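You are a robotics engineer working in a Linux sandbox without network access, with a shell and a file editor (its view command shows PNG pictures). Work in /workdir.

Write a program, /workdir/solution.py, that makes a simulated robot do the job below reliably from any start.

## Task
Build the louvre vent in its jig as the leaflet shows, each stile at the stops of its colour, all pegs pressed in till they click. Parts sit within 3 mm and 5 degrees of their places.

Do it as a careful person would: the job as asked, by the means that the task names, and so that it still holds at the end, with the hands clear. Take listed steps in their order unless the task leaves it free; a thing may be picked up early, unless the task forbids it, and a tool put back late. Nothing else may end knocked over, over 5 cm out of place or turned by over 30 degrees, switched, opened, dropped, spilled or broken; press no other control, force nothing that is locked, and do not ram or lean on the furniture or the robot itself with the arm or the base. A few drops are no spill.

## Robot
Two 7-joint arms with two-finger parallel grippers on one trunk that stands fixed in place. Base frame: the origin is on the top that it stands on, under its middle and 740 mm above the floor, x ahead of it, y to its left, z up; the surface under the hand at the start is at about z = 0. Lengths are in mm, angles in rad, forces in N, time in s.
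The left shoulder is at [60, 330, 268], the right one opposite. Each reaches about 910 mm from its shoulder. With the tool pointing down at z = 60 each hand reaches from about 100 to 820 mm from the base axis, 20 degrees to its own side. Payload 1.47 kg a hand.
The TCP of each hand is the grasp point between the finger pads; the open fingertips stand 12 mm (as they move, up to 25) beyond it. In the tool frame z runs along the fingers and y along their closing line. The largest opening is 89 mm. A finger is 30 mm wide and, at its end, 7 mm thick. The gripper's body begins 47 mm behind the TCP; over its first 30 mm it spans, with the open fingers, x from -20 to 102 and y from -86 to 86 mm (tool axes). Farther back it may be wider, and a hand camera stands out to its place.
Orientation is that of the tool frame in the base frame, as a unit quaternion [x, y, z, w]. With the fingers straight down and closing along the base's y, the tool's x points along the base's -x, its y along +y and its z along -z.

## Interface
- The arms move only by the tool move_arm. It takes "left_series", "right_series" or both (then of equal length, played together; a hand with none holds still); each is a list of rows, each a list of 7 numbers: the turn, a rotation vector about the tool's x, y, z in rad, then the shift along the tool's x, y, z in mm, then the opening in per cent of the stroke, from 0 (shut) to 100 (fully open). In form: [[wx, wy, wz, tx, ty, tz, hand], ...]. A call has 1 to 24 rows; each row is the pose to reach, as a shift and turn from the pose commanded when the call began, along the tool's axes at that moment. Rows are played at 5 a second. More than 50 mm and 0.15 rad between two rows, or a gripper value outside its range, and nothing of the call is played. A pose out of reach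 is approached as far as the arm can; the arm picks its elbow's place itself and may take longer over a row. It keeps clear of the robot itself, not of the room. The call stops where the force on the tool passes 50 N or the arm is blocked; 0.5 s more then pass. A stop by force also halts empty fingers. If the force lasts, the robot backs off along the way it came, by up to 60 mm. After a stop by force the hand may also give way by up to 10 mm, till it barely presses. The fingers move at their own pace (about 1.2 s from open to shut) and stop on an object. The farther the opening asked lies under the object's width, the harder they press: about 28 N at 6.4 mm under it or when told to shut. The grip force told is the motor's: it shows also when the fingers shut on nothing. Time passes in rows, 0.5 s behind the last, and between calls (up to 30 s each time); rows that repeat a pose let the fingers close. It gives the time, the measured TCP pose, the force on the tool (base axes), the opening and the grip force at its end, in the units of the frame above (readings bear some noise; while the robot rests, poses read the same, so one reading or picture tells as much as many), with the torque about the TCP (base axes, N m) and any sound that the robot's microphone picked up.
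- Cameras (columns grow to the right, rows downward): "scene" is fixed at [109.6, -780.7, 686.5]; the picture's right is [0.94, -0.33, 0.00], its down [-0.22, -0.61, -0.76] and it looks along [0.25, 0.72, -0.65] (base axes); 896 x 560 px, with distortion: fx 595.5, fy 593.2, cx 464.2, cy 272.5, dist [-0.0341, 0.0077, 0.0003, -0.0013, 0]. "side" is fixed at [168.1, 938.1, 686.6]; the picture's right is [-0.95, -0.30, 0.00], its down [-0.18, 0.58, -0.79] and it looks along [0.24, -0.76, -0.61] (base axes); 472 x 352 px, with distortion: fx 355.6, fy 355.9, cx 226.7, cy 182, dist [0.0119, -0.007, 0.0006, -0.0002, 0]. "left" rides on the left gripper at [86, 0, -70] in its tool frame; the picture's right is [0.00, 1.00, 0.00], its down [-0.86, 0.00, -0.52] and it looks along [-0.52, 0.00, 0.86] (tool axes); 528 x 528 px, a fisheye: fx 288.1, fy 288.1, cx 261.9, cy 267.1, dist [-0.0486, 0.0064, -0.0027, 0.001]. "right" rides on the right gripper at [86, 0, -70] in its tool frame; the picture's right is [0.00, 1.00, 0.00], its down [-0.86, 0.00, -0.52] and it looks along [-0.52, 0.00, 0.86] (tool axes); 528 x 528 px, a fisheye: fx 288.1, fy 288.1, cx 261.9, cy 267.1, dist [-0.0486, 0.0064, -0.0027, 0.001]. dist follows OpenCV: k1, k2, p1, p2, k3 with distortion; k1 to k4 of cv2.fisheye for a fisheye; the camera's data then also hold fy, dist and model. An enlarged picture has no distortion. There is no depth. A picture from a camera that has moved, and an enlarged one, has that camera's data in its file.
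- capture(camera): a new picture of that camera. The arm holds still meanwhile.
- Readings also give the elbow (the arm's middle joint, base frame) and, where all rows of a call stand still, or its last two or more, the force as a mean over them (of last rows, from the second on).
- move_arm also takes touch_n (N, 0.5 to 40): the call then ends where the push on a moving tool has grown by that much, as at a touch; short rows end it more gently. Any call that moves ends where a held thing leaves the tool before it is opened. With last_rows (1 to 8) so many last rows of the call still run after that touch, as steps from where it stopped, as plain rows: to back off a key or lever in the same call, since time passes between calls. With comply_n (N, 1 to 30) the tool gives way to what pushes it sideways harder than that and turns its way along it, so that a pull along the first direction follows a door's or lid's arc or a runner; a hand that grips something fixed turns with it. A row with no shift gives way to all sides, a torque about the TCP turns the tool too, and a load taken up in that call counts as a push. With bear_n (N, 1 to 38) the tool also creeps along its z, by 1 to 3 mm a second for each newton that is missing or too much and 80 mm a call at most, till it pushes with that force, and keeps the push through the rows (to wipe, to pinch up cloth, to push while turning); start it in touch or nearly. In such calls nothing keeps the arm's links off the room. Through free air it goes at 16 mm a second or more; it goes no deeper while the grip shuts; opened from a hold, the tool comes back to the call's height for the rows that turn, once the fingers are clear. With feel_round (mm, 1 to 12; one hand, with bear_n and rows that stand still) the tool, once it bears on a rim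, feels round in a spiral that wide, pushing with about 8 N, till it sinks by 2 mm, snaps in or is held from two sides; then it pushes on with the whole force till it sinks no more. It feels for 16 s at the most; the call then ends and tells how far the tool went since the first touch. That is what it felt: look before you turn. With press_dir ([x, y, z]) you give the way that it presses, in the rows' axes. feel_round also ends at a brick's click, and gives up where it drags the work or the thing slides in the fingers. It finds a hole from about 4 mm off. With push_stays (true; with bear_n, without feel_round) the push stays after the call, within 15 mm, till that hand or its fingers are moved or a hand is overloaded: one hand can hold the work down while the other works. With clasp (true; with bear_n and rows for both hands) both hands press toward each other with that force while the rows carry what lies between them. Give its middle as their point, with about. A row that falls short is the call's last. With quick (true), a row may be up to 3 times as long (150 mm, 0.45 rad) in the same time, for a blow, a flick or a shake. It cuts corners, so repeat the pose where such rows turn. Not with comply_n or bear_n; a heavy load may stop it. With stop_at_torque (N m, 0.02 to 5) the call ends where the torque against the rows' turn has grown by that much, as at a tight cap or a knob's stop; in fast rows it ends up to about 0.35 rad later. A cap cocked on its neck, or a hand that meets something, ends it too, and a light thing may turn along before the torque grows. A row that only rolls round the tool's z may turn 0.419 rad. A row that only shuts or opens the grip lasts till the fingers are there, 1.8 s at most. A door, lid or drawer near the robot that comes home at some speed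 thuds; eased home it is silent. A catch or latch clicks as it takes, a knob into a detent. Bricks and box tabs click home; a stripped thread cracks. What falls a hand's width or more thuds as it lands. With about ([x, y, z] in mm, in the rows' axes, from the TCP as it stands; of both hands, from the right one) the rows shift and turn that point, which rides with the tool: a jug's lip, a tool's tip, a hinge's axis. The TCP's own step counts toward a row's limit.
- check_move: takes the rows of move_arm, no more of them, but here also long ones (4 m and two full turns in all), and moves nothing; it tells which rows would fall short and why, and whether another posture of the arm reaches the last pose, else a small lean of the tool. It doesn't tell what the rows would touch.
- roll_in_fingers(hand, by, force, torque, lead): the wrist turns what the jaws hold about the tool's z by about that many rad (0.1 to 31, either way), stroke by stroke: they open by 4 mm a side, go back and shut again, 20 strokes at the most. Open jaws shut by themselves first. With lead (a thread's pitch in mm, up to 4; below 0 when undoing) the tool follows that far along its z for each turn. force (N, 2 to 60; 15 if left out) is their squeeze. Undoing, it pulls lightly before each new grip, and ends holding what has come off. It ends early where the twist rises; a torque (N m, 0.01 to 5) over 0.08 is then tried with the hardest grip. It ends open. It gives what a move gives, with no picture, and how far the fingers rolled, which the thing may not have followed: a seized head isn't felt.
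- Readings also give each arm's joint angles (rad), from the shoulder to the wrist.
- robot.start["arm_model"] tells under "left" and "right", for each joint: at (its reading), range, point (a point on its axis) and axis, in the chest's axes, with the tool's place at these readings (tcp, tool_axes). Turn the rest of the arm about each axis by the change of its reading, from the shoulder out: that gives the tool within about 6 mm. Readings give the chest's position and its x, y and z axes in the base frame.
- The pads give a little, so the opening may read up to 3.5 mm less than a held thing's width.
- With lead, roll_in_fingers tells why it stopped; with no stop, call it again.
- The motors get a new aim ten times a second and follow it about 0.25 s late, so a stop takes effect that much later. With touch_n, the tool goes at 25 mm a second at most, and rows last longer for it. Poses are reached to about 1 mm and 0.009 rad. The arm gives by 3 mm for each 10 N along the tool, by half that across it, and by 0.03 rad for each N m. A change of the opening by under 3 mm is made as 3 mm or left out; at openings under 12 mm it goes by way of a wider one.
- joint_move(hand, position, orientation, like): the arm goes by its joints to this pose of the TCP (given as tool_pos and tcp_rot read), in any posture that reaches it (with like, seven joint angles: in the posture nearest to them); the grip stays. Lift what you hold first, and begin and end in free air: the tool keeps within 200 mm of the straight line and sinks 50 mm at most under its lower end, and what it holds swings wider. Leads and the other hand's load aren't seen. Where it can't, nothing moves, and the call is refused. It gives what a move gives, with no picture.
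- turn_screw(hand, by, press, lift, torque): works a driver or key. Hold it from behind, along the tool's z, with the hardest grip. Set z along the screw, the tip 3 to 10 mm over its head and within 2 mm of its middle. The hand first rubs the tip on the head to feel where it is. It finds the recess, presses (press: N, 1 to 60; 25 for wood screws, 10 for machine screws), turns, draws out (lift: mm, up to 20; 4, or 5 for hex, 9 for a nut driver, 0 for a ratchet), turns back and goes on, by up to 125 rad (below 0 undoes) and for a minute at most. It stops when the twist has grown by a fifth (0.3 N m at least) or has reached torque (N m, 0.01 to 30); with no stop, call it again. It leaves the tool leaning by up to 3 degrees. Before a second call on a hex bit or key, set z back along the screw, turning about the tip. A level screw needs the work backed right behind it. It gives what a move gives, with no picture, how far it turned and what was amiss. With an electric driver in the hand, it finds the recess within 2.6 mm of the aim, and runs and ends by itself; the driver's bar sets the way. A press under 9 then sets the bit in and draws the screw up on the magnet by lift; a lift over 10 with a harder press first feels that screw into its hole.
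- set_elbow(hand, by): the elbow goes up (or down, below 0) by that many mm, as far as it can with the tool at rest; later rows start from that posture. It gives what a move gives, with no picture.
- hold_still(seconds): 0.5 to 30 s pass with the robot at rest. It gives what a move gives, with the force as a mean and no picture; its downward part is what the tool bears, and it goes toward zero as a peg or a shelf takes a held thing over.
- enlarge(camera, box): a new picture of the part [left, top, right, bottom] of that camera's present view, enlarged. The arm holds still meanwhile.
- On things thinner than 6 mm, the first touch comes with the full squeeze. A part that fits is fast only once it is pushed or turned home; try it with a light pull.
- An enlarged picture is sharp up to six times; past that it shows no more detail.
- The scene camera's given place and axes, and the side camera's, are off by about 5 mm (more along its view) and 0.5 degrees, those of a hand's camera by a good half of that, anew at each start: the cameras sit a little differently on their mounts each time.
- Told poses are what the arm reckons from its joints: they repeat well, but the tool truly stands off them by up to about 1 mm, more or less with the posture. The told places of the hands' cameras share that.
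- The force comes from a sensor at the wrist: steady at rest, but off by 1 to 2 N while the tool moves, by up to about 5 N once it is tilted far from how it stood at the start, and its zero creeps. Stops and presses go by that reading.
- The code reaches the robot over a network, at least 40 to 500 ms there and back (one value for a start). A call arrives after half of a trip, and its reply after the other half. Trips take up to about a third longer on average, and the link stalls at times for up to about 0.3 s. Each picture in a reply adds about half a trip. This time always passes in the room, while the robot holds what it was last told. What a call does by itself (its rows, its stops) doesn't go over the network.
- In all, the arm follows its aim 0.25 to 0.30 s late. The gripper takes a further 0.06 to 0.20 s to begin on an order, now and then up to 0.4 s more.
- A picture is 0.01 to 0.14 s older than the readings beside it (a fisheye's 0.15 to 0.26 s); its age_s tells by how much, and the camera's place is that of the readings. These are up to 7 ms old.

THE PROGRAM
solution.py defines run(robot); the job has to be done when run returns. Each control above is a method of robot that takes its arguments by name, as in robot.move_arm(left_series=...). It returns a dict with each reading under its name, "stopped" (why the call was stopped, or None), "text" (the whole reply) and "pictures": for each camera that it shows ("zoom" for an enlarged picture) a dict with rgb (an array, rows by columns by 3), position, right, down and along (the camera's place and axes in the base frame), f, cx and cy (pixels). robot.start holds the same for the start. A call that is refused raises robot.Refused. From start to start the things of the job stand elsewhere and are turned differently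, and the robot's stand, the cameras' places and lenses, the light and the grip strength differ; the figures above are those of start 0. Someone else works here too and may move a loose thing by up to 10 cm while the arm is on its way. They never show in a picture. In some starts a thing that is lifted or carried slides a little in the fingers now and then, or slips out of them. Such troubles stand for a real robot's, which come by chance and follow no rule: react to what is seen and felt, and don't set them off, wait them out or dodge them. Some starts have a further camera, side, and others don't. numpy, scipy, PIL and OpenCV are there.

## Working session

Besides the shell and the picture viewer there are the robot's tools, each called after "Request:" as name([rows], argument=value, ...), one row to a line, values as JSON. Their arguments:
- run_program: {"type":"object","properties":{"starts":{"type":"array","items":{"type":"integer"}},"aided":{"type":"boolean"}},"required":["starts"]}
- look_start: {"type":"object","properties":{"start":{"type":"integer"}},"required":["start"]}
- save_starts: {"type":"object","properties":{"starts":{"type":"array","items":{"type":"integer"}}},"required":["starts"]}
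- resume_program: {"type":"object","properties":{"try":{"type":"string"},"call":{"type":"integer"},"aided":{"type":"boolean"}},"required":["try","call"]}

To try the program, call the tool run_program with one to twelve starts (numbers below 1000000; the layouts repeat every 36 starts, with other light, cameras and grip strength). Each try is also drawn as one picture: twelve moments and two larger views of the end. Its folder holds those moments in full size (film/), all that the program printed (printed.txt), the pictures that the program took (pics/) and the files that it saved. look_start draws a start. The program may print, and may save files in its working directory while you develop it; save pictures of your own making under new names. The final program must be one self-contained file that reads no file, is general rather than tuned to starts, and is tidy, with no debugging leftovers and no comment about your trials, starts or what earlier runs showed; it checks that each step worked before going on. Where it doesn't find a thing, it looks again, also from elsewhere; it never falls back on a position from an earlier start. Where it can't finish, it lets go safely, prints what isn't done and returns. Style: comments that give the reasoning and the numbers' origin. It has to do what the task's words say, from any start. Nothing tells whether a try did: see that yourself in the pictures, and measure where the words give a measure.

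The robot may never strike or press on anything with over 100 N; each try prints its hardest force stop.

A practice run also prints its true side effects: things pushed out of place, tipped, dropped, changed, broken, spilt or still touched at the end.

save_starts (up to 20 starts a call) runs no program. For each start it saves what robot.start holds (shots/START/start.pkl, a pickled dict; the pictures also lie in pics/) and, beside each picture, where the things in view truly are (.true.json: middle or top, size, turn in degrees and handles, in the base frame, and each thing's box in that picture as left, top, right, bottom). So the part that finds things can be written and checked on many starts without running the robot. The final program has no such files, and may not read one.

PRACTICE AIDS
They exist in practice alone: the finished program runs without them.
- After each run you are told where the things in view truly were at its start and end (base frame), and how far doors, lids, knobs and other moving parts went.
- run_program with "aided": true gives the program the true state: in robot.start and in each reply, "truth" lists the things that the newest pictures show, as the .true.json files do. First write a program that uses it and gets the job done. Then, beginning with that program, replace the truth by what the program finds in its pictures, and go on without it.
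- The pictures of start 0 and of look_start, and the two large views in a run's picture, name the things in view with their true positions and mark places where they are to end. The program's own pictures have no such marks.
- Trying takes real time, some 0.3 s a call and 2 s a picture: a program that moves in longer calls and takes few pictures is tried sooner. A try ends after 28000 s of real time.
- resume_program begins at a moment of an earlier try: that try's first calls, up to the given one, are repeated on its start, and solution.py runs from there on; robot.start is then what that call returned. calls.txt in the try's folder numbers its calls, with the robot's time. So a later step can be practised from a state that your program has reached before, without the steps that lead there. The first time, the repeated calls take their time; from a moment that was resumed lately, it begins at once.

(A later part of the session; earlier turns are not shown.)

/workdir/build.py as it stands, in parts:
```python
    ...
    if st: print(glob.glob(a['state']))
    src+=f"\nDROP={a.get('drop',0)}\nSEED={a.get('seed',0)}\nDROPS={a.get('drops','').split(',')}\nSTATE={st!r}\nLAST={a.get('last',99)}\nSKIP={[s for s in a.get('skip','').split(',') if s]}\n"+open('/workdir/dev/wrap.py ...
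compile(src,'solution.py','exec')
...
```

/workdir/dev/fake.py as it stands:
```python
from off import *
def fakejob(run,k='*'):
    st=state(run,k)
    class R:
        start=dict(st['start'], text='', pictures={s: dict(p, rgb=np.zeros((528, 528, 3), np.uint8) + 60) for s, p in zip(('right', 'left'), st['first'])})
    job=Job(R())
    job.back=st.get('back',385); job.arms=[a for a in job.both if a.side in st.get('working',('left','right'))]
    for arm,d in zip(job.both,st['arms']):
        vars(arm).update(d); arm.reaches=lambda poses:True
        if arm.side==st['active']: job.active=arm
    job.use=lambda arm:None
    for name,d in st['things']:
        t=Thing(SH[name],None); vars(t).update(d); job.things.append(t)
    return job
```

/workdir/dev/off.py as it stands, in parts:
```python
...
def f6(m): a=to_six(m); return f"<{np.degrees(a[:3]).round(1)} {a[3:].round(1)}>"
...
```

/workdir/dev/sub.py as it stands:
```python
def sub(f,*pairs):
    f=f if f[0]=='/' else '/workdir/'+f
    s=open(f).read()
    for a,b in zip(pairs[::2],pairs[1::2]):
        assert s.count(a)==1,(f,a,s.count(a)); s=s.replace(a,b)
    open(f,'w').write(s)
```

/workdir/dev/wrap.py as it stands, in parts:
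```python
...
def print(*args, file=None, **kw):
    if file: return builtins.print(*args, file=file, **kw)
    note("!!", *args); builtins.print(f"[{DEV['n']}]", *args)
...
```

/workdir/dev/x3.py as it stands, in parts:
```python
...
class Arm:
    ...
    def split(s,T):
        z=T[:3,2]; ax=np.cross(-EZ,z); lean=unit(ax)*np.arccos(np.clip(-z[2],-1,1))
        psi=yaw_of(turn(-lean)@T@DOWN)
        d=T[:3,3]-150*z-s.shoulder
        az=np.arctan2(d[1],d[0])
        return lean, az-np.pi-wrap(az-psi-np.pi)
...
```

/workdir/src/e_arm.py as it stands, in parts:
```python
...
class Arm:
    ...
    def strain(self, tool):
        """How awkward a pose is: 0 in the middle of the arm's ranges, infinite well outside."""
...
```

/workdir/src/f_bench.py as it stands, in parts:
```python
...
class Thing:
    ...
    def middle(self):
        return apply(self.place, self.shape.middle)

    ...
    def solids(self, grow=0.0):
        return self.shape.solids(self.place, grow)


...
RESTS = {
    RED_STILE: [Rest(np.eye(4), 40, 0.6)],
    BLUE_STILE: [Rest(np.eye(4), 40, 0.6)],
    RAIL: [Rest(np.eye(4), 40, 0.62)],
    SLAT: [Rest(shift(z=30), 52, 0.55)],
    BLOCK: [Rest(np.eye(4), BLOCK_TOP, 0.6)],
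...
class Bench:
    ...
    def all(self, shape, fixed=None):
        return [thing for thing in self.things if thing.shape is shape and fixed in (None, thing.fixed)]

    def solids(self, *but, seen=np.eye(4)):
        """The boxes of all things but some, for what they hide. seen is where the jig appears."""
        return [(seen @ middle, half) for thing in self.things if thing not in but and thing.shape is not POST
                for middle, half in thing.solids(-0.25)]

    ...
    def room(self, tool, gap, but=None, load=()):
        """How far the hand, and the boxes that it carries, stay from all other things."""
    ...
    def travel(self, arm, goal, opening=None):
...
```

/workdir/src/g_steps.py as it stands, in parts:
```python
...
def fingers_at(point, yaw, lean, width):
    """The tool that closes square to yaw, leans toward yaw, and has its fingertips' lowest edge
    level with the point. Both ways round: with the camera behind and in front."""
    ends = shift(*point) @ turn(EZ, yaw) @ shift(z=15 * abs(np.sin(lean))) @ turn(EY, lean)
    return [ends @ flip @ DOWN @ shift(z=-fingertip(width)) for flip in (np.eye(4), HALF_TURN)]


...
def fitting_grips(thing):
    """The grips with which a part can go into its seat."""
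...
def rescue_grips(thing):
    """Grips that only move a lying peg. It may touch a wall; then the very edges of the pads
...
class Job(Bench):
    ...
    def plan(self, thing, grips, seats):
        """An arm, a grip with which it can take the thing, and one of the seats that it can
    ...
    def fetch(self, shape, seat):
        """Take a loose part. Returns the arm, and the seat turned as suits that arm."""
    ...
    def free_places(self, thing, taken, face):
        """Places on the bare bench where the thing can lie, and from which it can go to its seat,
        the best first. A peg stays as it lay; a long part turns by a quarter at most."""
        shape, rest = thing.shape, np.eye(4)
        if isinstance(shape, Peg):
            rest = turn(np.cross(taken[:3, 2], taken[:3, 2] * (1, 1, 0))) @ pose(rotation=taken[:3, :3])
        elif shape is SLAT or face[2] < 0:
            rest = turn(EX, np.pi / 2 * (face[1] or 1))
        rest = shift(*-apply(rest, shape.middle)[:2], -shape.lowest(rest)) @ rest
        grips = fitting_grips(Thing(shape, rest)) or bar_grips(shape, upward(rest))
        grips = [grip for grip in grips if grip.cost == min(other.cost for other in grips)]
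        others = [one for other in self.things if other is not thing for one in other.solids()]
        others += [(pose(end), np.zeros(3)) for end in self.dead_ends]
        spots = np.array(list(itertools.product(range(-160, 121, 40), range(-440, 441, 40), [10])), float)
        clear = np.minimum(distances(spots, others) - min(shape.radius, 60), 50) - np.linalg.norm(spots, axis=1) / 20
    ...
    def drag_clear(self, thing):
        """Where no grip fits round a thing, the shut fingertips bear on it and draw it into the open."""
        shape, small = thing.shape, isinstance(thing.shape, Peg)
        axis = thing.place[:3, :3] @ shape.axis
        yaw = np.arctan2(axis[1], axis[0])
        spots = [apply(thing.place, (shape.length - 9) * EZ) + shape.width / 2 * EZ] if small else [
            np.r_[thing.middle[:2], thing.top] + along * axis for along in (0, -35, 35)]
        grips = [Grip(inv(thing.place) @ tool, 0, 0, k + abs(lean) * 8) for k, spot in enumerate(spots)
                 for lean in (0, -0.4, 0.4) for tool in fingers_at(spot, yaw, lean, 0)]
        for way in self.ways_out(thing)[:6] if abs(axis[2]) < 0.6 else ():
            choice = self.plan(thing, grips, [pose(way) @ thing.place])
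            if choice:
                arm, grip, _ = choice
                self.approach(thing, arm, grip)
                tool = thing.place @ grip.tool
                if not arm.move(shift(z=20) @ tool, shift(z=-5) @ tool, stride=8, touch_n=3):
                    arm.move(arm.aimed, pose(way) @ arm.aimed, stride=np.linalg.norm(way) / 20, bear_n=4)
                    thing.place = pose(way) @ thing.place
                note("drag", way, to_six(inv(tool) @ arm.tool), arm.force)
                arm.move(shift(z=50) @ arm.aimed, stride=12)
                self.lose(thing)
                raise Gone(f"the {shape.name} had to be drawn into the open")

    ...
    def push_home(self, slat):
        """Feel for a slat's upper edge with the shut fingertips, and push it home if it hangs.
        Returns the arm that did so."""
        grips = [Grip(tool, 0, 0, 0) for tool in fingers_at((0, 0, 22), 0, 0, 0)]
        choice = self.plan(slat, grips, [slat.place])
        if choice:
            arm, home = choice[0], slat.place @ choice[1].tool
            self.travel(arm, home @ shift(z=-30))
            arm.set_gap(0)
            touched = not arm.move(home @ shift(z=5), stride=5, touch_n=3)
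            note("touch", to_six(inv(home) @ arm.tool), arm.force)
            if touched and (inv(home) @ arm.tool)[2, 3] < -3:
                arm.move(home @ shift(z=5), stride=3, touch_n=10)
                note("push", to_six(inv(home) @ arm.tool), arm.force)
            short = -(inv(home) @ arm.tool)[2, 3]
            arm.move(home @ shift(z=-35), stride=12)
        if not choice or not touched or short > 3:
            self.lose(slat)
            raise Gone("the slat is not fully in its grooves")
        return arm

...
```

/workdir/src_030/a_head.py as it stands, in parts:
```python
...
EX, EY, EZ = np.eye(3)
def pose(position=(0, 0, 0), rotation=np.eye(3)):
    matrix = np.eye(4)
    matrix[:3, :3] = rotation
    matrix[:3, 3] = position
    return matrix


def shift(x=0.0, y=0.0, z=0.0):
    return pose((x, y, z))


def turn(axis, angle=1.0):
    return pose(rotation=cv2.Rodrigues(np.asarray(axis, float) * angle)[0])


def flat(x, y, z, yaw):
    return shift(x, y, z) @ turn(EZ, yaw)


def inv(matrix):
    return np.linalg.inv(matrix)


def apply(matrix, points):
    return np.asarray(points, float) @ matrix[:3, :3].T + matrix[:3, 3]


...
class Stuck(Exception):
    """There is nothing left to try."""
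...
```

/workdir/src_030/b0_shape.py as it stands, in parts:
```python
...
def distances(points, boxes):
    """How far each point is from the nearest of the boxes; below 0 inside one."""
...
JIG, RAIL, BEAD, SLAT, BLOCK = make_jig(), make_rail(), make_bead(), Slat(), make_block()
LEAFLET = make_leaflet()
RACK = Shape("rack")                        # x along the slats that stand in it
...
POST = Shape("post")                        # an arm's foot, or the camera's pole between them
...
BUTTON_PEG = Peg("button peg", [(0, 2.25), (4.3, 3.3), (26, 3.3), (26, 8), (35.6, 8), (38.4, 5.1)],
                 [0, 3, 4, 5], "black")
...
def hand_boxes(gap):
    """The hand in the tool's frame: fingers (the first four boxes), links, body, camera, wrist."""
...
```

```bash
cd /workdir; python3 - <<'EOF'
import sys; sys.path.insert(0,'/workdir/dev')
from sub import sub
sub('src/g_steps.py','''            self.travel(arm, home @ shift(z=-30))
''','''            self.travel(arm, home @ shift(z=-55))       # beyond it, even if it has not slid down at all
''')
EOF
cd dev; cat > u1.py <<'EOF'
from fake import *
job=fakejob('030_start37','26')
print(job.back)
for t in job.things: print(t.shape.name, f6(t.place), t.fixed, t.middle.round())
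peg=job.all(BUTTON_PEG,False)[0]
for arm in job.arms:
    print(arm.side, arm.shoulder)
    for g in fitting_grips(peg): print(' fit', round(arm.strain(peg.place@g.tool),1), round(job.room(peg.place@g.tool,g.opening,peg),1))
    R=[(arm.strain(peg.place@g.tool),job.room(peg.place@g.tool,g.opening,peg),g.cost) for g in rescue_grips(peg)]
    print(len(R),[np.round(r,1) for r in R if r[0]<np.inf and r[1]>-15][:20])
EOF
python3 u1.py; awk -F'[][]' '$2>=75 && $2<=104' ../runs/030_start37/notes.txt | cut -c1-150 | tail -32; head -3 ../runs/030_start37/truth.txt | cut -c1-1500; ls ../runs/030_start37/film
```

```text
372.82053582083097
jig <[0. 0. 0.] [0. 0. 0.]> True [ 0.  0. 11.]
post <[0.  0.  0.2] [-364.4  -16.1    0. ]> True [-364.  -16.  170.]
post <[0.  0.  0.2] [-303.2 -346.     0. ]> True [-303. -346.  170.]
post <[0.  0.  0.2] [-305.8  314.     0. ]> True [-306.  314.  170.]
leaflet <[ 0.  -0.5 -2.4] [182.8 -61.9   3.9]> True [277. -66. 131.]
red stile <[ -0.   -0.2 -90. ] [-90.5  -0.3  11.6]> True [-91.  -0.  32.]
blue stile <[  0.2   0.2 -90. ] [91.4  0.2 12.2]> True [91.  0. 32.]
rail <[ 0.1  0.1 -0.1] [   0.7 -116.8   11.4]> True [   1. -117.   31.]
rail <[  0.6   0.1 180. ] [  0.6 117.   10.7]> True [  1. 117.  31.]
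slat <[45.   0.   0.1] [ 0.4 72.4 32.5]> True [ 0. 72. 33.]
slat <[45.   0.   0.1] [  0.3 -71.6  32.4]> True [  0. -72.  32.]
slat <[45.   0.   0.1] [ 0.4  0.4 32.5]> True [ 0.  0. 32.]
slat <[45.   0.   0.1] [  0.3 -35.6  32.5]> True [  0. -36.  32.]
slat <[45.   0.   0.1] [ 0.4 36.4 32.5]> True [ 0. 36. 32.]
peg block <[ 0.2  0.2 90.1] [124.9 264.2  -0.3]> False [125. 264.  10.]
cover bead <[-0.5 -0.2 89.8] [-89.8   0.3  51.8]> True [-90.   0.  58.]
cover bead <[  0.   -0.2 -89.9] [92.2 -0.3 51.6]> True [92. -0. 58.]
rack <[0.  0.  0.1] [-44.9 263.8   0. ]> True [-45. 264.  11.]
corner peg <[ 0.1  0.1 29.9] [ -90.2 -116.7   15.6]> True [ -90. -117.   43.]
corner peg <[ 0.1  0.1 29.9] [  91.8 -117.    15.2]> True [  92. -117.   42.]
corner peg <[ 0.1  0.4 60. ] [ 91.7 116.9  14.1]> True [ 92. 117.  41.]
corner peg <[ 0.   0.4 30. ] [-90.3 117.1  15.3]> True [-90. 117.  42.]
button peg <[ 110.8    9.  -132.6] [316.  212.1   1.1]> False [297. 209.   5.]
button peg <[-0.2 -0.1 60.1] [92.1 53.7 47.9]> True [92. 54. 67.]
button peg <[   0.4   -0.5 -120.2] [-90.  -53.7  47.9]> True [-90. -54.  67.]
button peg <[ -0.7   0.1 149.8] [-89.6  54.3  48.6]> True [-90.  54.  68.]
right [-305.38 -346.37  268.06]
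 fit 3.0 -8.6
 fit 3.0 -8.6
 fit 3.2 -7.6
 fit 3.2 -7.6
 fit 3.5 -8.0
 fit 3.5 -8.0
 fit 3.8 -8.6
 fit 3.8 -8.6
138 [array([ 3.8, -7.6,  2.2]), array([ 5.4, -7.6,  2.2]), array([ 3.8, -7.6,  3.2]), array([ 5.4, -7.6,  3.2]), array([ 4. , -8.6,  3.7]), array([ 5.6, -8.6,  3.7]), array([ 4. , -8.6,  4.7]), array([ 5.6, -8.6,  4.7]), array([ 4.5, -7.6,  2.7]), array([ 6.1, -7.6,  2.7]), array([ 4.5, -7.6,  3.7]), array([ 6.1, -7.6,  3.7]), array([ 4.1, -1.1,  4.2]), array([ 5.6, -1.1,  4.2]), array([ 4.2, -1.1,  4.2]), array([ 5.8, -1.1,  4.2]), array([ 4.3, -1.1,  4.2]), array([ 5.9, -1.1,  4.2]), array([ 4.3, -1.1,  5.2]), array([ 5.9, -1.1,  5.2])]
left [-305.02  315.43  265.96]
 fit 0.0 -8.6
 fit 0.0 -8.6
 fit 0.0 -7.6
 fit 0.0 -7.6
 fit 0.0 -8.0
 fit 0.0 -8.0
 fit 0.0 -8.6
 fit 0.0 -8.6
138 [array([ 4.3, -4.7,  0. ]), array([ 4.3, -4.7,  1. ]), array([  1.7, -11. ,   5. ]), array([ 2.9, -7.6,  5. ]), array([ 0.3, -7.6,  1.2]), array([ 2.8, -7.6,  1.2]), array([ 0.3, -7.6,  2.2]), array([ 2.8, -7.6,  2.2]), array([0.2, 2.1, 6.2]), array([ 0. , -7.6,  2.2]), array([ 2.4, -7.6,  2.2]), array([ 0. , -7.6,  3.2]), array([ 2.4, -7.6,  3.2]), array([0. , 7.3, 7.2]), array([ 4.5, -2.7,  1.5]), array([ 4.5, -2.7,  2.5]), array([ 0.5, -7.6,  2.7]), array([ 3.1, -7.6,  2.7]), array([ 0.5, -7.6,  3.7]), array([ 3.1, -7.6,  3.7])]
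[91] cand peg block [86.42 83.01 10.07] 0.40 0.99 1.00
[91] cand cover bead [-94.23 506.13   5.45] 0.86 1.00 1.00
[91] cand cover bead [138.38 387.3    5.44] 0.88 1.00 1.00
[91] cand cover bead [-42.47 265.93   5.56] 0.45 0.25 1.00
[96] hole -51.00 18 0.57 0.21
[96] hole -51.00 -18 0.25 0.15
[96] hole -17.00 18 0.61 0.17
[96] hole -17.00 -18 0.31 0.15
[96] hole 17.00 18 0.79 0.30
[96] hole 17.00 -18 0.44 0.17
[96] hole 51.00 18 0.64 0.33
[96] hole 51.00 -18 0.41 0.14
[100] cand button peg [196.78 309.42   5.77] 0.80 1.00 1.00
[100] cand button peg [ 63.81 268.01   5.69] 0.74 1.00 1.00
[100] cand button peg [296.19 210.51   6.1 ] 0.81 1.00 1.00
[100] cand button peg [201.04 204.26   6.98] 0.76 1.00 1.00
[100] cand button peg [ 10.27 253.96   5.92] 0.49 0.62 1.00
[100] cand button peg [-27.   431.35   6.8 ] 0.44 1.00 1.00
[101] close [297.31 209.08   4.56] 0.81
[101]       true-est close [-1.   0.3  0.7]
[102] close [197.08 308.68   5.75] 0.78
[102]       true-est close [ 0.5 -0.1 -0.8]
[103] close [201.62 203.15   6.19] 0.72
[104] close [ 63.58 267.14   4.6 ] 0.79
[104] cand button peg [ 64.5  268.01   8.03] 0.72 1.00 1.00
[104] cand button peg [296.78 211.45   7.81] 0.68 1.00 1.00
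[104] cand button peg [-121.47  212.03    8.28] 0.56 0.64 1.00
[104] cand button peg [  8.93 284.52   8.17] 0.44 0.96 1.00
[104] cand button peg [ 93.78 149.4    8.52] 0.55 0.92 1.00
[104] cand button peg [192.7  308.26   7.95] 0.56 1.00 1.00
[104] cand button peg [-116.76  266.53    7.56] 0.55 1.00 1.00
[104] ===== 4 red stile 161s
1 [('red-marked stile', [319.0, -197.0, 20.0]), ('lapped rail', [286.0, -345.0, 20.0]), ('cover bead', [503.0, 403.0, 6.0]), ('blue-marked stile', [347.0, -257.0, 20.0]), ('lapped rail', [408.0, -412.0, 20.0]), ('cover bead', [271.0, 523.0, 6.0]), ('louvre slat', [320.0, 340.0, 30.0]), ('louvre slat', [320.0, 310.0, 30.0]), ('louvre slat', [320.0, 280.0, 30.0]), ('louvre slat', [320.0, 250.0, 30.0]), ('louvre slat', [320.0, 220.0, 30.0]), ('corner peg', [472.0, 331.0, 35.0]), ('button peg', [661.0, 226.0, 6.0]), ('corner peg', [472.0, 297.0, 35.0]), ('button peg', [562.0, 325.0, 6.0]), ('corner peg', [472.0, 263.0, 35.0])]
2 [('red-marked stile', [319.0, -197.0, 20.0]), ('lapped rail', [286.0, -345.0, 20.0]), ('cover bead', [503.0, 403.0, 6.0]), ('blue-marked stile', [347.0, -257.0, 20.0]), ('lapped rail', [408.0, -412.0, 20.0]), ('cover bead', [271.0, 523.0, 6.0]), ('louvre slat', [320.0, 340.0, 30.0]), ('louvre slat', [320.0, 310.0, 30.0]), ('louvre slat', [320.0, 280.0, 30.0]), ('louvre slat', [320.0, 250.0, 30.0]), ('louvre slat', [320.0, 220.0, 30.0]), ('corner peg', [472.0, 331.0, 35.0]), ('button peg', [661.0, 226.0, 6.0]), ('corner peg', [472.0, 297.0, 35.0]), ('button peg', [562.0, 325.0, 6.0]), ('corner peg', [472.0, 263.0, 35.0])]
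3 [('red-marked stile', [319.0, -197.0, 20.0]), ('lapped rail', [286.0, -345.0, 20.0]), ('cover bead', [503.0, 403.0, 6.0]), ('blue-marked stile', [347.0, -257.0, 20.0]), ('lapped rail', [408.0, -412.0, 20.0]), ('cover bead', [271.0, 523.0, 6.0]), ('louvre slat', [320.0, 340.0, 30.0]), ('louvre slat', [320.0, 310.0, 30.0]), ('louvre slat', [320.0, 280.0, 30.0]), ('louvre slat', [320.0, 250.0, 30.0]), ('louvre slat', [320.0, 220.0, 30.0]), ('corner peg', [472.0, 331.0, 35.0]), ('button peg', [661.0, 226.0, 6.0]), ('corner peg', [472.0, 297.0, 35.0]), ('button peg', [562.0, 325.0, 6.0]), ('corner peg', [472.0, 263.0, 35.0])]
00_0s.png
01_46s.png
02_80s.png
03_137s.png
04_194s.png
05_302s.png
06_417s.png
07_607s.png
08_712s.png
09_877s.png
10_1029s.png
11_1257s.png
```

```bash
cd /workdir; grep -n "LEAFLET" -A3 src/b0_shape.py | head -60; awk '$1>=739' runs/030_start37/log.txt | cut -c1-260 | head -20; ls runs/030_start37/pics | head -8
```

```text
164:LEAFLET_FOOT = 190.0                        # how far the leaflet's foot plate reaches back
165-BLOCK_HOLES = (-51.0, -17.0, 17.0, 51.0)    # along it; wide ones at y = 18, narrow ones at -18
166-
167-
--
295:    leaflet.solid(0, LEAFLET_FOOT, -210, 210, 0, 4)
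296:    leaflet.solid(100, LEAFLET_FOOT, -140, 140, 0, 160)     # its prop
297-    return leaflet
298-
299-
--
301:LEAFLET = make_leaflet()
302-RACK = Shape("rack")                        # x along the slats that stand in it
303-RACK.solid(-45, 45, -78, 78, 0, 22)
304-POST = Shape("post")                        # an arm's foot, or the camera's pole between them
739 enlarge None {'camera': 'left', 'box': [201, 235, 324, 359]} 0.8s
740 check_move left {'left_series': 4} 7.7s every row is in reach
741 move_arm left {'left_series': 11} 2.3s 1212.8 [365.6 251.1 211.1] [ 0.  -0.8  0. ] 22.7 [ 0.95 -0.58 -0.4   2.59 -0.62  1.21 -0.07] None
742 move_arm left {'left_series': 6} 1.5s 1215.0 [320.3 376.5 253.5] [ 0.  -1.3  0.2] 22.7 [ 0.61 -0.99 -0.44  2.66 -0.6   1.42  0.19] None
743 set_elbow left {'hand': 'left', 'by': 250} 1.1s 1216.6 [320.8 376.7 253.2] [-0.1 -1.2  0. ] 22.7 [ 0.17 -0.89 -0.14  2.69 -0.34  1.25 -0.08] None {'left hand out of reach, approached as far as the arm can': 'row 1'}
744 move_arm left {'left_series': 5} 1.4s 1218.5 [282.6 482.  288.4] [ 0.2 -1.   0.2] 22.7 [-0.09 -0.89 -0.31  2.56 -0.34  1.37  0.07] None
745 move_arm left {'left_series': 5} 1.2s 1220.4 [245.3 586.5 323.2] [ 0.  -1.1 -0.1] 22.7 [-0.28 -0.67 -0.47  2.28 -0.3   1.46  0.26] None
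746 set_elbow left {'hand': 'left', 'by': 250} 1.0s 1222.0 [245.6 586.  323. ] [ 0.3 -1.  -0.1] 22.7 [-0.78 -0.58 -0.12  2.29 -0.07  1.4   0.02] None {'left hand out of reach, approached as far as the arm can': 'row 1'}
747 move_arm left {'left_series': 1} 0.7s 1223.1 [238.5 607.5 330.4] [ 0.3 -1.1 -0.2] 22.7 [-0.81 -0.51 -0.14  2.22 -0.07  1.43  0.07] None
748 joint_move left {'hand': 'left', 'position': [238.5, 607.5, 330.4], 'like': [-0.9968297155564688, 0, 0, 2.0, 0, 1.5, -0.0019955987752657833], 'orientation': [0.8772057288679582, 0.48011259960846053, -0.0010002345825176264, -0.0010002345825176264]} 0.8s 122
749 joint_move right {'hand': 'right', 'position': [237.2, -607.5, 330.3], 'like': [-1.0034419479859131, 0, 0, 2.0, 0, 1.5, 0.004098771335062423], 'orientation': [0.877202657223432, -0.48011091843471765, 0.0, -0.003000693240216985]} 1.4s 1226.8 [ 237.6 -607.5 
750 joint_move left {'hand': 'left', 'position': [238.9, 607.5, 330.9], 'like': [-0.9964537238159366, 0, 0, 2.0, 0, 1.5, 0.00033990717223320033], 'orientation': [0.8778569209818697, 0.47892194208464184, 0.0, -0.0009998370398426762]} 7.3s 1240.5 [238.7 607.6 33
751 joint_move right {'hand': 'right', 'position': [237.6, -607.5, 329.6], 'like': [-1.0006034667179367, 0, 0, 2.0, 0, 1.5, 0.002218931507041333], 'orientation': [0.8774346754688223, -0.4796909387528869, -0.0009993561224018476, -0.0019987122448036953]} 0.6s 12
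752 joint_move left {'hand': 'left', 'position': [238.7, 607.6, 330.9], 'like': [-0.9971268017869689, 0, 0, 2.0, 0, 1.5, 0.0010129851432654213], 'orientation': [0.8778569209818697, 0.47892194208464184, 0.0, -0.0009998370398426762]} 7.5s 1255.5 [238.7 607.6 330
753 joint_move right {'hand': 'right', 'position': [237.6, -607.6, 329.8], 'like': [-1.0002400294197793, 0, 0, 2.0, 0, 1.5, 0.0018551012910883458], 'orientation': [0.8774364280843097, -0.4796918969025838, 0.0, -0.0009993581185470497]} 0.6s 1256.6 [ 237.6 -607.
000_left.json
000_left.png
000_right.json
000_right.png
000_scene.json
000_scene.png
000_side.json
000_side.png
```

View /workdir/runs/030_start37/film/11_1257s.png

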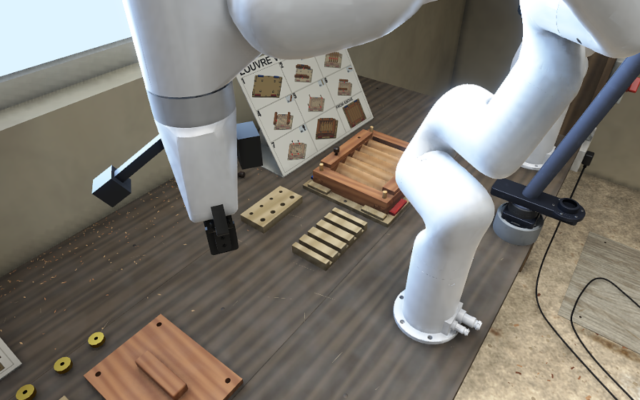

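```bash
cd /workdir/dev; sed -n 280,310p ../src/b0_shape.py; grep -n "def hand_boxes" -A26 ../src/*.py | cut -d- -f3- | head -40; cat >> u1.py <<'EOF'
job.seat=job.all(BEAD)[1].place@shift(54,0,2)
t=time.time()
places=job.free_places(peg,peg.place,EZ); print(len(places),time.time()-t)
for p in places: print(f6(p))
c=job.plan(peg,rescue_grips(peg),places); print(c and (c[0].side,c[1][1:],f6(c[2])),time.time()-t)
g=fitting_grips(peg)[2]; tool=peg.place@g.tool; print(f6(tool))
for o in job.things:
    if o is not peg:
        d=[distances(apply(inv(tool)@o.place,o.shape.skin),[b]).min() for b in hand_boxes(g.opening)]
        if min(d)<20: print(o.shape.name,np.round(d))
EOF
python3 u1.py | tail -32
```

```text
    return block


def make_leaflet():
    """From the middle of its lower edge, x toward its back: an A3 board that leans by 30 degrees."""
    leaflet, lean = Shape("leaflet"), turn(EY, np.pi / 6)
    leaflet.line((0, -210, 0), (0, 210, 0), 6.0)
    for y in (-210, 210):
        leaflet.line((0, y, 0), apply(lean, (0, y, 297)), 4.0)
        leaflet.patch("bench", -8, 8, y * 1.06, y * 1.12, 0)
        leaflet.patch("white", 8, 14, y * 0.8, y * 0.94, 0)
    leaflet.patch("white", 5, 5, -180, 180, 0)
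    leaflet.patch("bench", -8, -8, -180, 180, 0)
    middle, half = box(0, 8, -210, 210, 0, 297)
    leaflet.boxes.append((lean @ middle, half))
    leaflet.solid(0, LEAFLET_FOOT, -210, 210, 0, 4)
    leaflet.solid(100, LEAFLET_FOOT, -140, 140, 0, 160)     # its prop
    return leaflet


JIG, RAIL, BEAD, SLAT, BLOCK = make_jig(), make_rail(), make_bead(), Slat(), make_block()
LEAFLET = make_leaflet()
RACK = Shape("rack")                        # x along the slats that stand in it
RACK.solid(-45, 45, -78, 78, 0, 22)
POST = Shape("post")                        # an arm's foot, or the camera's pole between them
POST.solid(-62, 62, -45, 45, 0, 340)
POST.solid(-45, 45, -62, 62, 0, 340)
RED_STILE, BLUE_STILE = make_stile("red", 1), make_stile("blue", -1)
CORNER_PEG = Peg("corner peg", [(0, 3.5), (4, 5), (53, 5), (54, 4.2)], [0, 3], "pale")
BUTTON_PEG = Peg("button peg", [(0, 2.25), (4.3, 3.3), (26, 3.3), (26, 8), (35.6, 8), (38.4, 5.1)],
                 [0, 3, 4, 5], "black")
../src/b0_shape.py:325:def hand_boxes(gap):
    """The hand in the tool's frame: fingers (the first four boxes), links, body, camera, wrist."""
    tip, half = fingertip(gap), gap / 2
    boxes = [box(-15, 15, a * half, a * (half + 7), tip - 38, tip) for a in (-1, 1)]
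    boxes += [box(-10, 10, a * half, a * (half + 14), tip - 50, tip - 11) for a in (-1, 1)]
    boxes += [box(-20, 20, a * half, a * (half + 26), -47, tip - 38) for a in (-1, 1)]
    reach = max(half + 42, 58)
    return boxes + [box(-22, 22, -reach, reach, -77, -46), box(-42, 42, -62, 62, -160, -68),
                    box(38, 104, -23, 23, -122, -45), box(-72, -39, -30, 30, -150, -78),
                    box(-55, 55, -55, 55, -300, -160)]


def finger_corners(gap):
    return np.vstack([lattice(one, 1e4) for one in hand_boxes(gap)[:2]])
peg block <[ 0.2  0.2 90.1] [124.9 264.2  -0.3]> False [125. 264.  10.]
cover bead <[-0.5 -0.2 89.8] [-89.8   0.3  51.8]> True [-90.   0.  58.]
cover bead <[  0.   -0.2 -89.9] [92.2 -0.3 51.6]> True [92. -0. 58.]
rack <[0.  0.  0.1] [-44.9 263.8   0. ]> True [-45. 264.  11.]
corner peg <[ 0.1  0.1 29.9] [ -90.2 -116.7   15.6]> True [ -90. -117.   43.]
corner peg <[ 0.1  0.1 29.9] [  91.8 -117.    15.2]> True [  92. -117.   42.]
corner peg <[ 0.1  0.4 60. ] [ 91.7 116.9  14.1]> True [ 92. 117.  41.]
corner peg <[ 0.   0.4 30. ] [-90.3 117.1  15.3]> True [-90. 117.  42.]
button peg <[ 110.8    9.  -132.6] [316.  212.1   1.1]> False [297. 209.   5.]
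button peg <[-0.2 -0.1 60.1] [92.1 53.7 47.9]> True [92. 54. 67.]
button peg <[   0.4   -0.5 -120.2] [-90.  -53.7  47.9]> True [-90. -54.  67.]
button peg <[ -0.7   0.1 149.8] [-89.6  54.3  48.6]> True [-90.  54.  68.]
right [-305.38 -346.37  268.06]
 fit 3.0 -8.6
 fit 3.0 -8.6
 fit 3.2 -7.6
 fit 3.2 -7.6
 fit 3.5 -8.0
 fit 3.5 -8.0
 fit 3.8 -8.6
 fit 3.8 -8.6
138 [array([ 3.8, -7.6,  2.2]), array([ 5.4, -7.6,  2.2]), array([ 3.8, -7.6,  3.2]), array([ 5.4, -7.6,  3.2]), array([ 4. , -8.6,  3.7]), array([ 5.6, -8.6,  3.7]), array([ 4. , -8.6,  4.7]), array([ 5.6, -8.6,  4.7]), array([ 4.5, -7.6,  2.7]), array([ 6.1, -7.6,  2.7]), array([ 4.5, -7.6,  3.7]), array([ 6.1, -7.6,  3.7]), array([ 4.1, -1.1,  4.2]), array([ 5.6, -1.1,  4.2]), array([ 4.2, -1.1,  4.2]), array([ 5.8, -1.1,  4.2]), array([ 4.3, -1.1,  4.2]), array([ 5.9, -1.1,  4.2]), array([ 4.3, -1.1,  5.2]), array([ 5.9, -1.1,  5.2])]
left [-305.02  315.43  265.96]
 fit 0.0 -8.6
 fit 0.0 -8.6
 fit 0.0 -7.6
 fit 0.0 -7.6
 fit 0.0 -8.0
 fit 0.0 -8.0
 fit 0.0 -8.6
 fit 0.0 -8.6
138 [array([ 4.3, -4.7,  0. ]), array([ 4.3, -4.7,  1. ]), array([  1.7, -11. ,   5. ]), array([ 2.9, -7.6,  5. ]), array([ 0.3, -7.6,  1.2]), array([ 2.8, -7.6,  1.2]), array([ 0.3, -7.6,  2.2]), array([ 2.8, -7.6,  2.2]), array([0.2, 2.1, 6.2]), array([ 0. , -7.6,  2.2]), array([ 2.4, -7.6,  2.2]), array([ 0. , -7.6,  3.2]), array([ 2.4, -7.6,  3.2]), array([0. , 7.3, 7.2]), array([ 4.5, -2.7,  1.5]), array([ 4.5, -2.7,  2.5]), array([ 0.5, -7.6,  2.7]), array([ 3.1, -7.6,  2.7]), array([ 0.5, -7.6,  3.7]), array([ 3.1, -7.6,  3.7])]Traceback (most recent call last):
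  File "/workdir/dev/u1.py", line 12, in <module>
    t=time.time()
      ^^^^
NameError: name 'time' is not defined. Did you mean: 'tile'? Or did you forget to import 'time'?
```

```bash
cd /workdir/dev; sed -i '1a import time' u1.py; python3 u1.py | sed -n '47,200p' | cut -c1-200; grep -h "leaflet" ../runs/030_start37/printed.txt | head -3; python3 - <<'EOF'
import json,glob
for f in glob.glob('/workdir/shots/1/pics/*scene*.true.json')[:1]:
    for t in json.load(open(f)): 
        if 'leaf' in t['name'] or 'sheet' in t['name']: print(t)
EOF
ls /workdir/shots | head -30
```

```text
138 [array([ 4.3, -4.7,  0. ]), array([ 4.3, -4.7,  1. ]), array([  1.7, -11. ,   5. ]), array([ 2.9, -7.6,  5. ]), array([ 0.3, -7.6,  1.2]), array([ 2.8, -7.6,  1.2]), array([ 0.3, -7.6,  2.2]), arr
24 0.8587327003479004
<[-106.5   34.3  106.9] [135.6 388.8   7.9]>
<[-75.9  64.4  76. ] [123.1 381.    7.9]>
<[-106.5   34.3  106.9] [135.6 428.8   7.9]>
<[-106.5   34.3  106.9] [ 95.6 388.8   7.9]>
<[-106.5   34.3  106.9] [ 95.6 428.8   7.9]>
<[-106.5   34.3  106.9] [ 55.6 388.8   7.9]>
<[ 122.3   10.  -122.8] [139.  443.1   7.9]>
<[-75.9  64.4  76. ] [ 83.1 381.    7.9]>
<[-75.9  64.4  76. ] [123.1 421.    7.9]>
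<[-106.5   34.3  106.9] [ 55.6 428.8   7.9]>
<[-106.5   34.3  106.9] [ 15.6 388.8   7.9]>
<[-75.9  64.4  76. ] [ 83.1 421.    7.9]>
<[-106.5   34.3  106.9] [ 15.6 428.8   7.9]>
<[-75.9  64.4  76. ] [ 43.1 381.    7.9]>
<[-106.5   34.3  106.9] [-24.4 428.8   7.9]>
<[-75.9  64.4  76. ] [ 43.1 421.    7.9]>
<[-75.9  64.4  76. ] [  3.1 381.    7.9]>
<[-106.5   34.3  106.9] [-64.4 428.8   7.9]>
<[-106.5   34.3  106.9] [-24.4 388.8   7.9]>
<[-75.9  64.4  76. ] [  3.1 421.    7.9]>
<[-75.9  64.4  76. ] [-36.9 381.    7.9]>
<[ 62.2  73.3 -62.7] [  76.9 -221.     7.9]>
<[ 62.2  73.3 -62.7] [  36.9 -221.     7.9]>
<[-75.9  64.4  76. ] [-36.9 421.    7.9]>
None 3.002213954925537
<[-160.1  -12.9  -72.5] [273.7 205.3  27.2]>
leaflet [71. 40. 72. 35. 64. 15. -8. -8. 32. 24. 76.]
peg block [ 90.  95.  85.  91.  63.  72.  53.  32. 116.   6.  72.]
0
1
10
11
12
13
14
15
16
17
18
19
2
3
4
5
6
7
8
9Traceback (most recent call last):
  File "<stdin>", line 4, in <module>
TypeError: string indices must be integers, not 'str'
```

```bash
cd /workdir/dev; python3 - <<'EOF'
from sub import sub
sub('src/g_steps.py',
'''            rest = turn(np.cross(taken[:3, 2], taken[:3, 2] * (1, 1, 0))) @ pose(rotation=taken[:3, :3])
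''','''            propped = abs(taken[2, 2]) > 0.25       # more than a button peg slants on the bare bench
            rest = turn(np.cross(taken[:3, 2], taken[:3, 2] * (1, 1, 0)) * propped) @ pose(rotation=taken[:3, :3])
''',
'''                 for lean in (0, -0.4, 0.4) for tool in fingers_at(spot, yaw, lean, 0)]
''','''                 for lean, across in itertools.product((0, -0.4, 0.4), (0, np.pi / 2)[:1 + small])
                 for tool in fingers_at(spot, yaw + across, lean, 0)]
''')
EOF
python3 u1.py | tail -4 | cut -c1-200; python3 - <<'EOF'
from off import *
seen={}
for d in sorted(glob.glob('/workdir/runs/0*_start*')):
    s=int(d.split('start')[1])%36
    f=glob.glob(d+'/state04*')
    if f and int(os.path.basename(d)[:3])>=18: seen[s]=f[0]
for s,f in sorted(seen.items()):
    st=pickle.load(open(f,'rb'))
    o=st['arms'][0]['origin']
    print(s,f.split('/')[3],o[:2,3].round(),'leaf',[d['place'][:2,3].round() for n,d in st['things'] if n=='leaflet'],'blk',[d['place'][:2,3].round() for n,d in st['things'] if n=='peg block'],[tuple(apply(d['place'],BUTTON_PEG.middle)[:2].round().astype(int).tolist())+(('S',) if d['place'][2,2]>.9 else ()) for n,d in st['things'] if n=='button peg'])
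EOF
```

```text
('left', (np.float64(38.4), np.float64(48.4), 2.5), '<[ 110.8    9.  -132.6] [138.7 443.    3.2]>') 2.570356607437134
<[-160.1  -12.9  -72.5] [273.7 205.3  27.2]>
leaflet [71. 40. 72. 35. 64. 15. -8. -8. 32. 24. 76.]
peg block [ 90.  95.  85.  91.  63.  72.  53.  32. 116.   6.  72.]
0 030_start36 [366.  13.] leaf [array([206., -24.])] blk [array([125., 265.])] [(55, 265), (188, 226), (232, 371), (212, 295)]
1 030_start37 [366.  16.] leaf [array([183., -62.])] blk [array([125., 264.])] [(297, 209), (197, 309), (202, 203), (64, 267)]
2 030_start38 [365.  14.] leaf [array([197., -49.])] blk [array([125., 265.])] [(65, 211), (210, 189), (19, 274), (33, 162)]
3 030_start39 [316.  14.] leaf [array([189.,   3.])] blk [array([125., 265.])] [(64, 263), (57, 198), (229, 286), (281, 278)]
4 030_start40 [364.  15.] leaf [array([216.,  44.])] blk [array([126., 264.])] [(154, 134), (201, 352), (185, 195), (173, 280)]
5 030_start41 [365.  16.] leaf [array([208., -17.])] blk [array([ 72., 238.])] [(92, 188, 'S'), (93, 351), (221, 307), (275, 281)]
6 030_start42 [363.  15.] leaf [array([192., -41.])] blk [array([125., 265.])] [(250, 220), (195, 244), (20, 253), (54, 180)]
7 030_start43 [365.  16.] leaf [array([212.,  29.])] blk [array([ 92., 273.])] [(212, 334), (207, 279), (10, 247), (165, 146)]
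8 030_start44 [366.  16.] leaf [array([209., -10.])] blk [array([110., 281.])] [(165, 138), (190, 317), (104, 167), (273, 251)]
9 030_start45 [364.  16.] leaf [array([202., -31.])] blk [array([126., 271.])] [(151, 177), (333, 213), (176, 374), (184, 219)]
10 030_start46 [365.  15.] leaf [array([205., -24.])] blk [array([101., 267.])] [(174, 170), (205, 237), (275, 315), (268, 239)]
11 030_start47 [ 316. -334.] leaf [array([170., -76.])] blk [array([243., 229.])] [(162, 203), (134, 346), (126, 263), (47, 278)]
```

```bash
cd /workdir/dev; cat > u2.py <<'EOF'
from fake import *
import time, multiprocessing, off
off.__dict__['note']=lambda *a: None
def finished(start):
    job=fakejob(f'030_start{start}','04'); ref=fakejob('030_start36','23')
    keep=(LEAFLET,POST,RACK,BLOCK,BUTTON_PEG,JIG)
    job.things=[t for t in job.things if t.shape in keep]+[t for t in ref.things if t.shape not in keep]
    job.active=job.arms[-1]
    return job
def trial(job,peg,seat):
    ev=[]; t=time.time()
    def take(th,arm,grip): ev.append(f"{arm.side[0]} w{grip.width:.0f} c{grip.cost:.1f} s{arm.strain(th.place@grip.tool):.1f}"); arm.load,arm.grip=th,grip.tool; job.active=arm
    def lay(arm,place):
        th=arm.load; arm.load=None; th.place=place; ev.append(f"lay {th.middle[:2].round()}")
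    def approach(th,arm,grip): raise Stuck('DRAG')
    job.take,job.lay_down,job.approach=take,lay,approach
    others=[o for o in job.all(BUTTON_PEG,False) if o is not peg]
    for o in others: o.fixed=True
    job.dead_ends=[]; place=peg.place; active=job.active
    try: job.fetch(BUTTON_PEG,seat)
    except (Trouble,Stuck) as e: ev.append('FAIL '+str(e)[:12])
    for o in others: o.fixed=False
    for a in job.arms: a.load=None
    peg.place=place; job.active=active
    return f"{peg.middle[:2].round()} yaw {np.degrees(np.arctan2(*peg.place[1::-1,2])):.0f} {ev} {time.time()-t:.0f}s"
def seats(job): return [b.place@shift(x,0,2) for b in job.all(BEAD) for x in (-54,54)]
def one(start):
    job=finished(start); out=[]
    for k,peg in enumerate(sorted(job.all(BUTTON_PEG,False),key=lambda p:p.middle[0])): out.append(f"{start} "+trial(job,peg,seats(job)[k]))
    return '\n'.join(out)
def rand(seed):
    rng=np.random.default_rng(seed); start=36+seed%12; job=finished(start)
    pegs=job.all(BUTTON_PEG,False); peg=pegs[rng.integers(4)]
    for _ in range(1000):
        p=flat(rng.uniform(0,345),rng.uniform(125,385),0,rng.uniform(0,7))@RESTS[BUTTON_PEG][0].pose
        if distances(apply(p,BUTTON_PEG.skin),job.solids(peg)).min()>6 and apply(p,BUTTON_PEG.skin)[:,0].max()<job.back-20: break
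    peg.place=p; lf=job.all(LEAFLET)[0].place
    return f"{seed} leaf{apply(inv(lf),peg.middle)[:2].round()} "+trial(job,peg,seats(job)[rng.integers(4)])
if __name__=='__main__':
    cv2.setNumThreads(1)
    with multiprocessing.Pool(2) as p:
        for o in (p.imap(one,range(36,48)) if len(sys.argv)<2 else p.imap(rand,eval(sys.argv[1]))): print(o,flush=True)
EOF
time python3 u2.py
```

```text
36 [ 55. 265.] yaw -10 ['l w16 c0.0 s0.0', 'lay [ -0. 360.]', 'l w16 c0.0 s0.2'] 3s
36 [188. 226.] yaw -8 ['l w16 c1.2 s0.0', 'lay [120. 400.]', 'l w16 c0.0 s0.2'] 3s
36 [212. 295.] yaw 97 ['l w16 c0.0 s0.4'] 0s
36 [232. 371.] yaw 83 ['l w16 c0.0 s2.5'] 0s
37 [ 64. 267.] yaw 87 ['l w38 c2.5 s0.0', 'lay [ 40. 400.]', 'l w16 c0.0 s0.2'] 3s
37 [197. 309.] yaw 93 ['l w16 c0.0 s0.4'] 0s
37 [202. 203.] yaw -104 ['l w16 c1.2 s0.2', 'lay [120. 400.]', 'l w16 c0.0 s0.1'] 3s
37 [297. 209.] yaw -171 ['l w38 c2.5 s2.0', 'lay [120. 440.]', 'l w16 c0.0 s0.0'] 3s
38 [ 19. 274.] yaw 77 ['l w16 c0.0 s0.7'] 0s
38 [ 33. 162.] yaw 26 ['FAIL DRAG'] 5s
38 [ 65. 211.] yaw 41 ['l w7 c2.0 s0.1', 'lay [ 40. 360.]', 'l w16 c0.0 s0.2'] 3s
38 [210. 189.] yaw -162 ['l w16 c1.2 s0.1', 'lay [120. 400.]', 'l w16 c0.0 s0.1'] 3s
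39 [ 57. 198.] yaw 91 ['l w16 c1.4 s0.2'] 1s
39 [ 64. 263.] yaw 24 ['l w7 c2.0 s0.1', 'lay [ 40. 360.]', 'l w16 c0.0 s0.2'] 3s
39 [229. 286.] yaw 86 ['l w16 c0.0 s0.4'] 0s
39 [281. 278.] yaw -78 ['l w16 c1.2 s0.3', 'lay [120. 400.]', 'l w16 c0.0 s0.1'] 3s
40 [154. 134.] yaw 90 ['l w38 c3.6 s0.0', 'lay [ 80. 400.]', 'l w16 c0.0 s0.1'] 3s
40 [173. 280.] yaw -100 ['FAIL DRAG'] 8s
40 [185. 195.] yaw -109 ['l w16 c2.2 s0.2'] 1s
40 [201. 352.] yaw 149 ['l w16 c0.0 s0.1'] 0s
41 [ 92. 188.] yaw 149 ['l w16 c0.0 s0.0'] 1s
41 [ 93. 351.] yaw -43 ['l w16 c1.5 s2.1'] 0s
41 [221. 307.] yaw -118 ['l w16 c1.4 s0.1'] 1s
41 [275. 281.] yaw 115 ['l w16 c0.0 s0.3'] 0s
42 [ 20. 253.] yaw 88 ['l w16 c0.0 s0.2'] 0s
42 [ 54. 180.] yaw -27 ['l w7 c2.0 s0.0', 'lay [ 40. 320.]', 'l w16 c0.0 s0.2'] 3s
42 [195. 244.] yaw 12 ['l w16 c0.0 s0.0', 'lay [ 40. 320.]', 'l w16 c0.0 s0.2'] 3s
42 [250. 220.] yaw 108 ['l w16 c1.4 s0.1'] 1s
43 [ 10. 247.] yaw -56 ['l w16 c2.4 s2.1'] 1s
43 [165. 146.] yaw -16 ['l w16 c1.2 s0.0', 'lay [120. 400.]', 'l w16 c0.0 s0.2'] 3s
43 [207. 279.] yaw 17 ['l w16 c1.2 s0.0', 'lay [120. 400.]', 'l w16 c0.0 s0.2'] 3s
43 [212. 334.] yaw -4 ['l w16 c0.0 s0.2', 'lay [120. 400.]', 'l w16 c0.0 s0.2'] 3s
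44 [104. 167.] yaw -17 ['l w38 c4.1 s0.2', 'lay [ 40. 400.]', 'l w16 c0.0 s0.2'] 4s
44 [165. 138.] yaw -5 ['l w16 c1.2 s0.0', 'lay [ -0. 200.]', 'l w16 c0.0 s0.2'] 3s
44 [190. 317.] yaw -135 ['l w16 c1.5 s0.1'] 1s
44 [273. 251.] yaw -28 ['l w16 c2.2 s0.0', 'lay [120. 400.]', 'l w16 c0.0 s0.2'] 3s
45 [151. 177.] yaw -56 ['l w16 c0.0 s0.1', 'lay [ 40. 400.]', 'l w16 c0.0 s0.2'] 3s
45 [176. 374.] yaw 165 ['l w16 c0.0 s0.1'] 0s
45 [184. 219.] yaw 22 ['l w16 c1.2 s0.1', 'lay [ 40. 400.]', 'l w16 c0.0 s0.2'] 3s
45 [333. 213.] yaw -167 ['FAIL DRAG'] 6s
46 [174. 170.] yaw 75 ['l w16 c1.0 s0.6'] 1s
46 [205. 237.] yaw 132 ['l w16 c0.0 s0.1'] 0s
46 [268. 239.] yaw 100 ['l w16 c0.0 s1.0'] 0s
46 [275. 315.] yaw 57 ['l w16 c0.0 s1.5', 'lay [120. 400.]', 'l w16 c0.0 s0.2'] 3s
47 [ 47. 278.] yaw -147 ['r w16 c1.1 s0.2'] 0s
47 [126. 263.] yaw -122 ['r w16 c2.3 s0.1'] 1s
47 [134. 346.] yaw -172 ['r w16 c0.0 s0.1'] 0s
47 [162. 203.] yaw -125 ['r w16 c0.0 s0.1', 'lay [ 80. 200.]', 'r w16 c0.0 s0.2'] 2s
real	0m51.217s
user	1m38.366s
sys	0m0.233s
```

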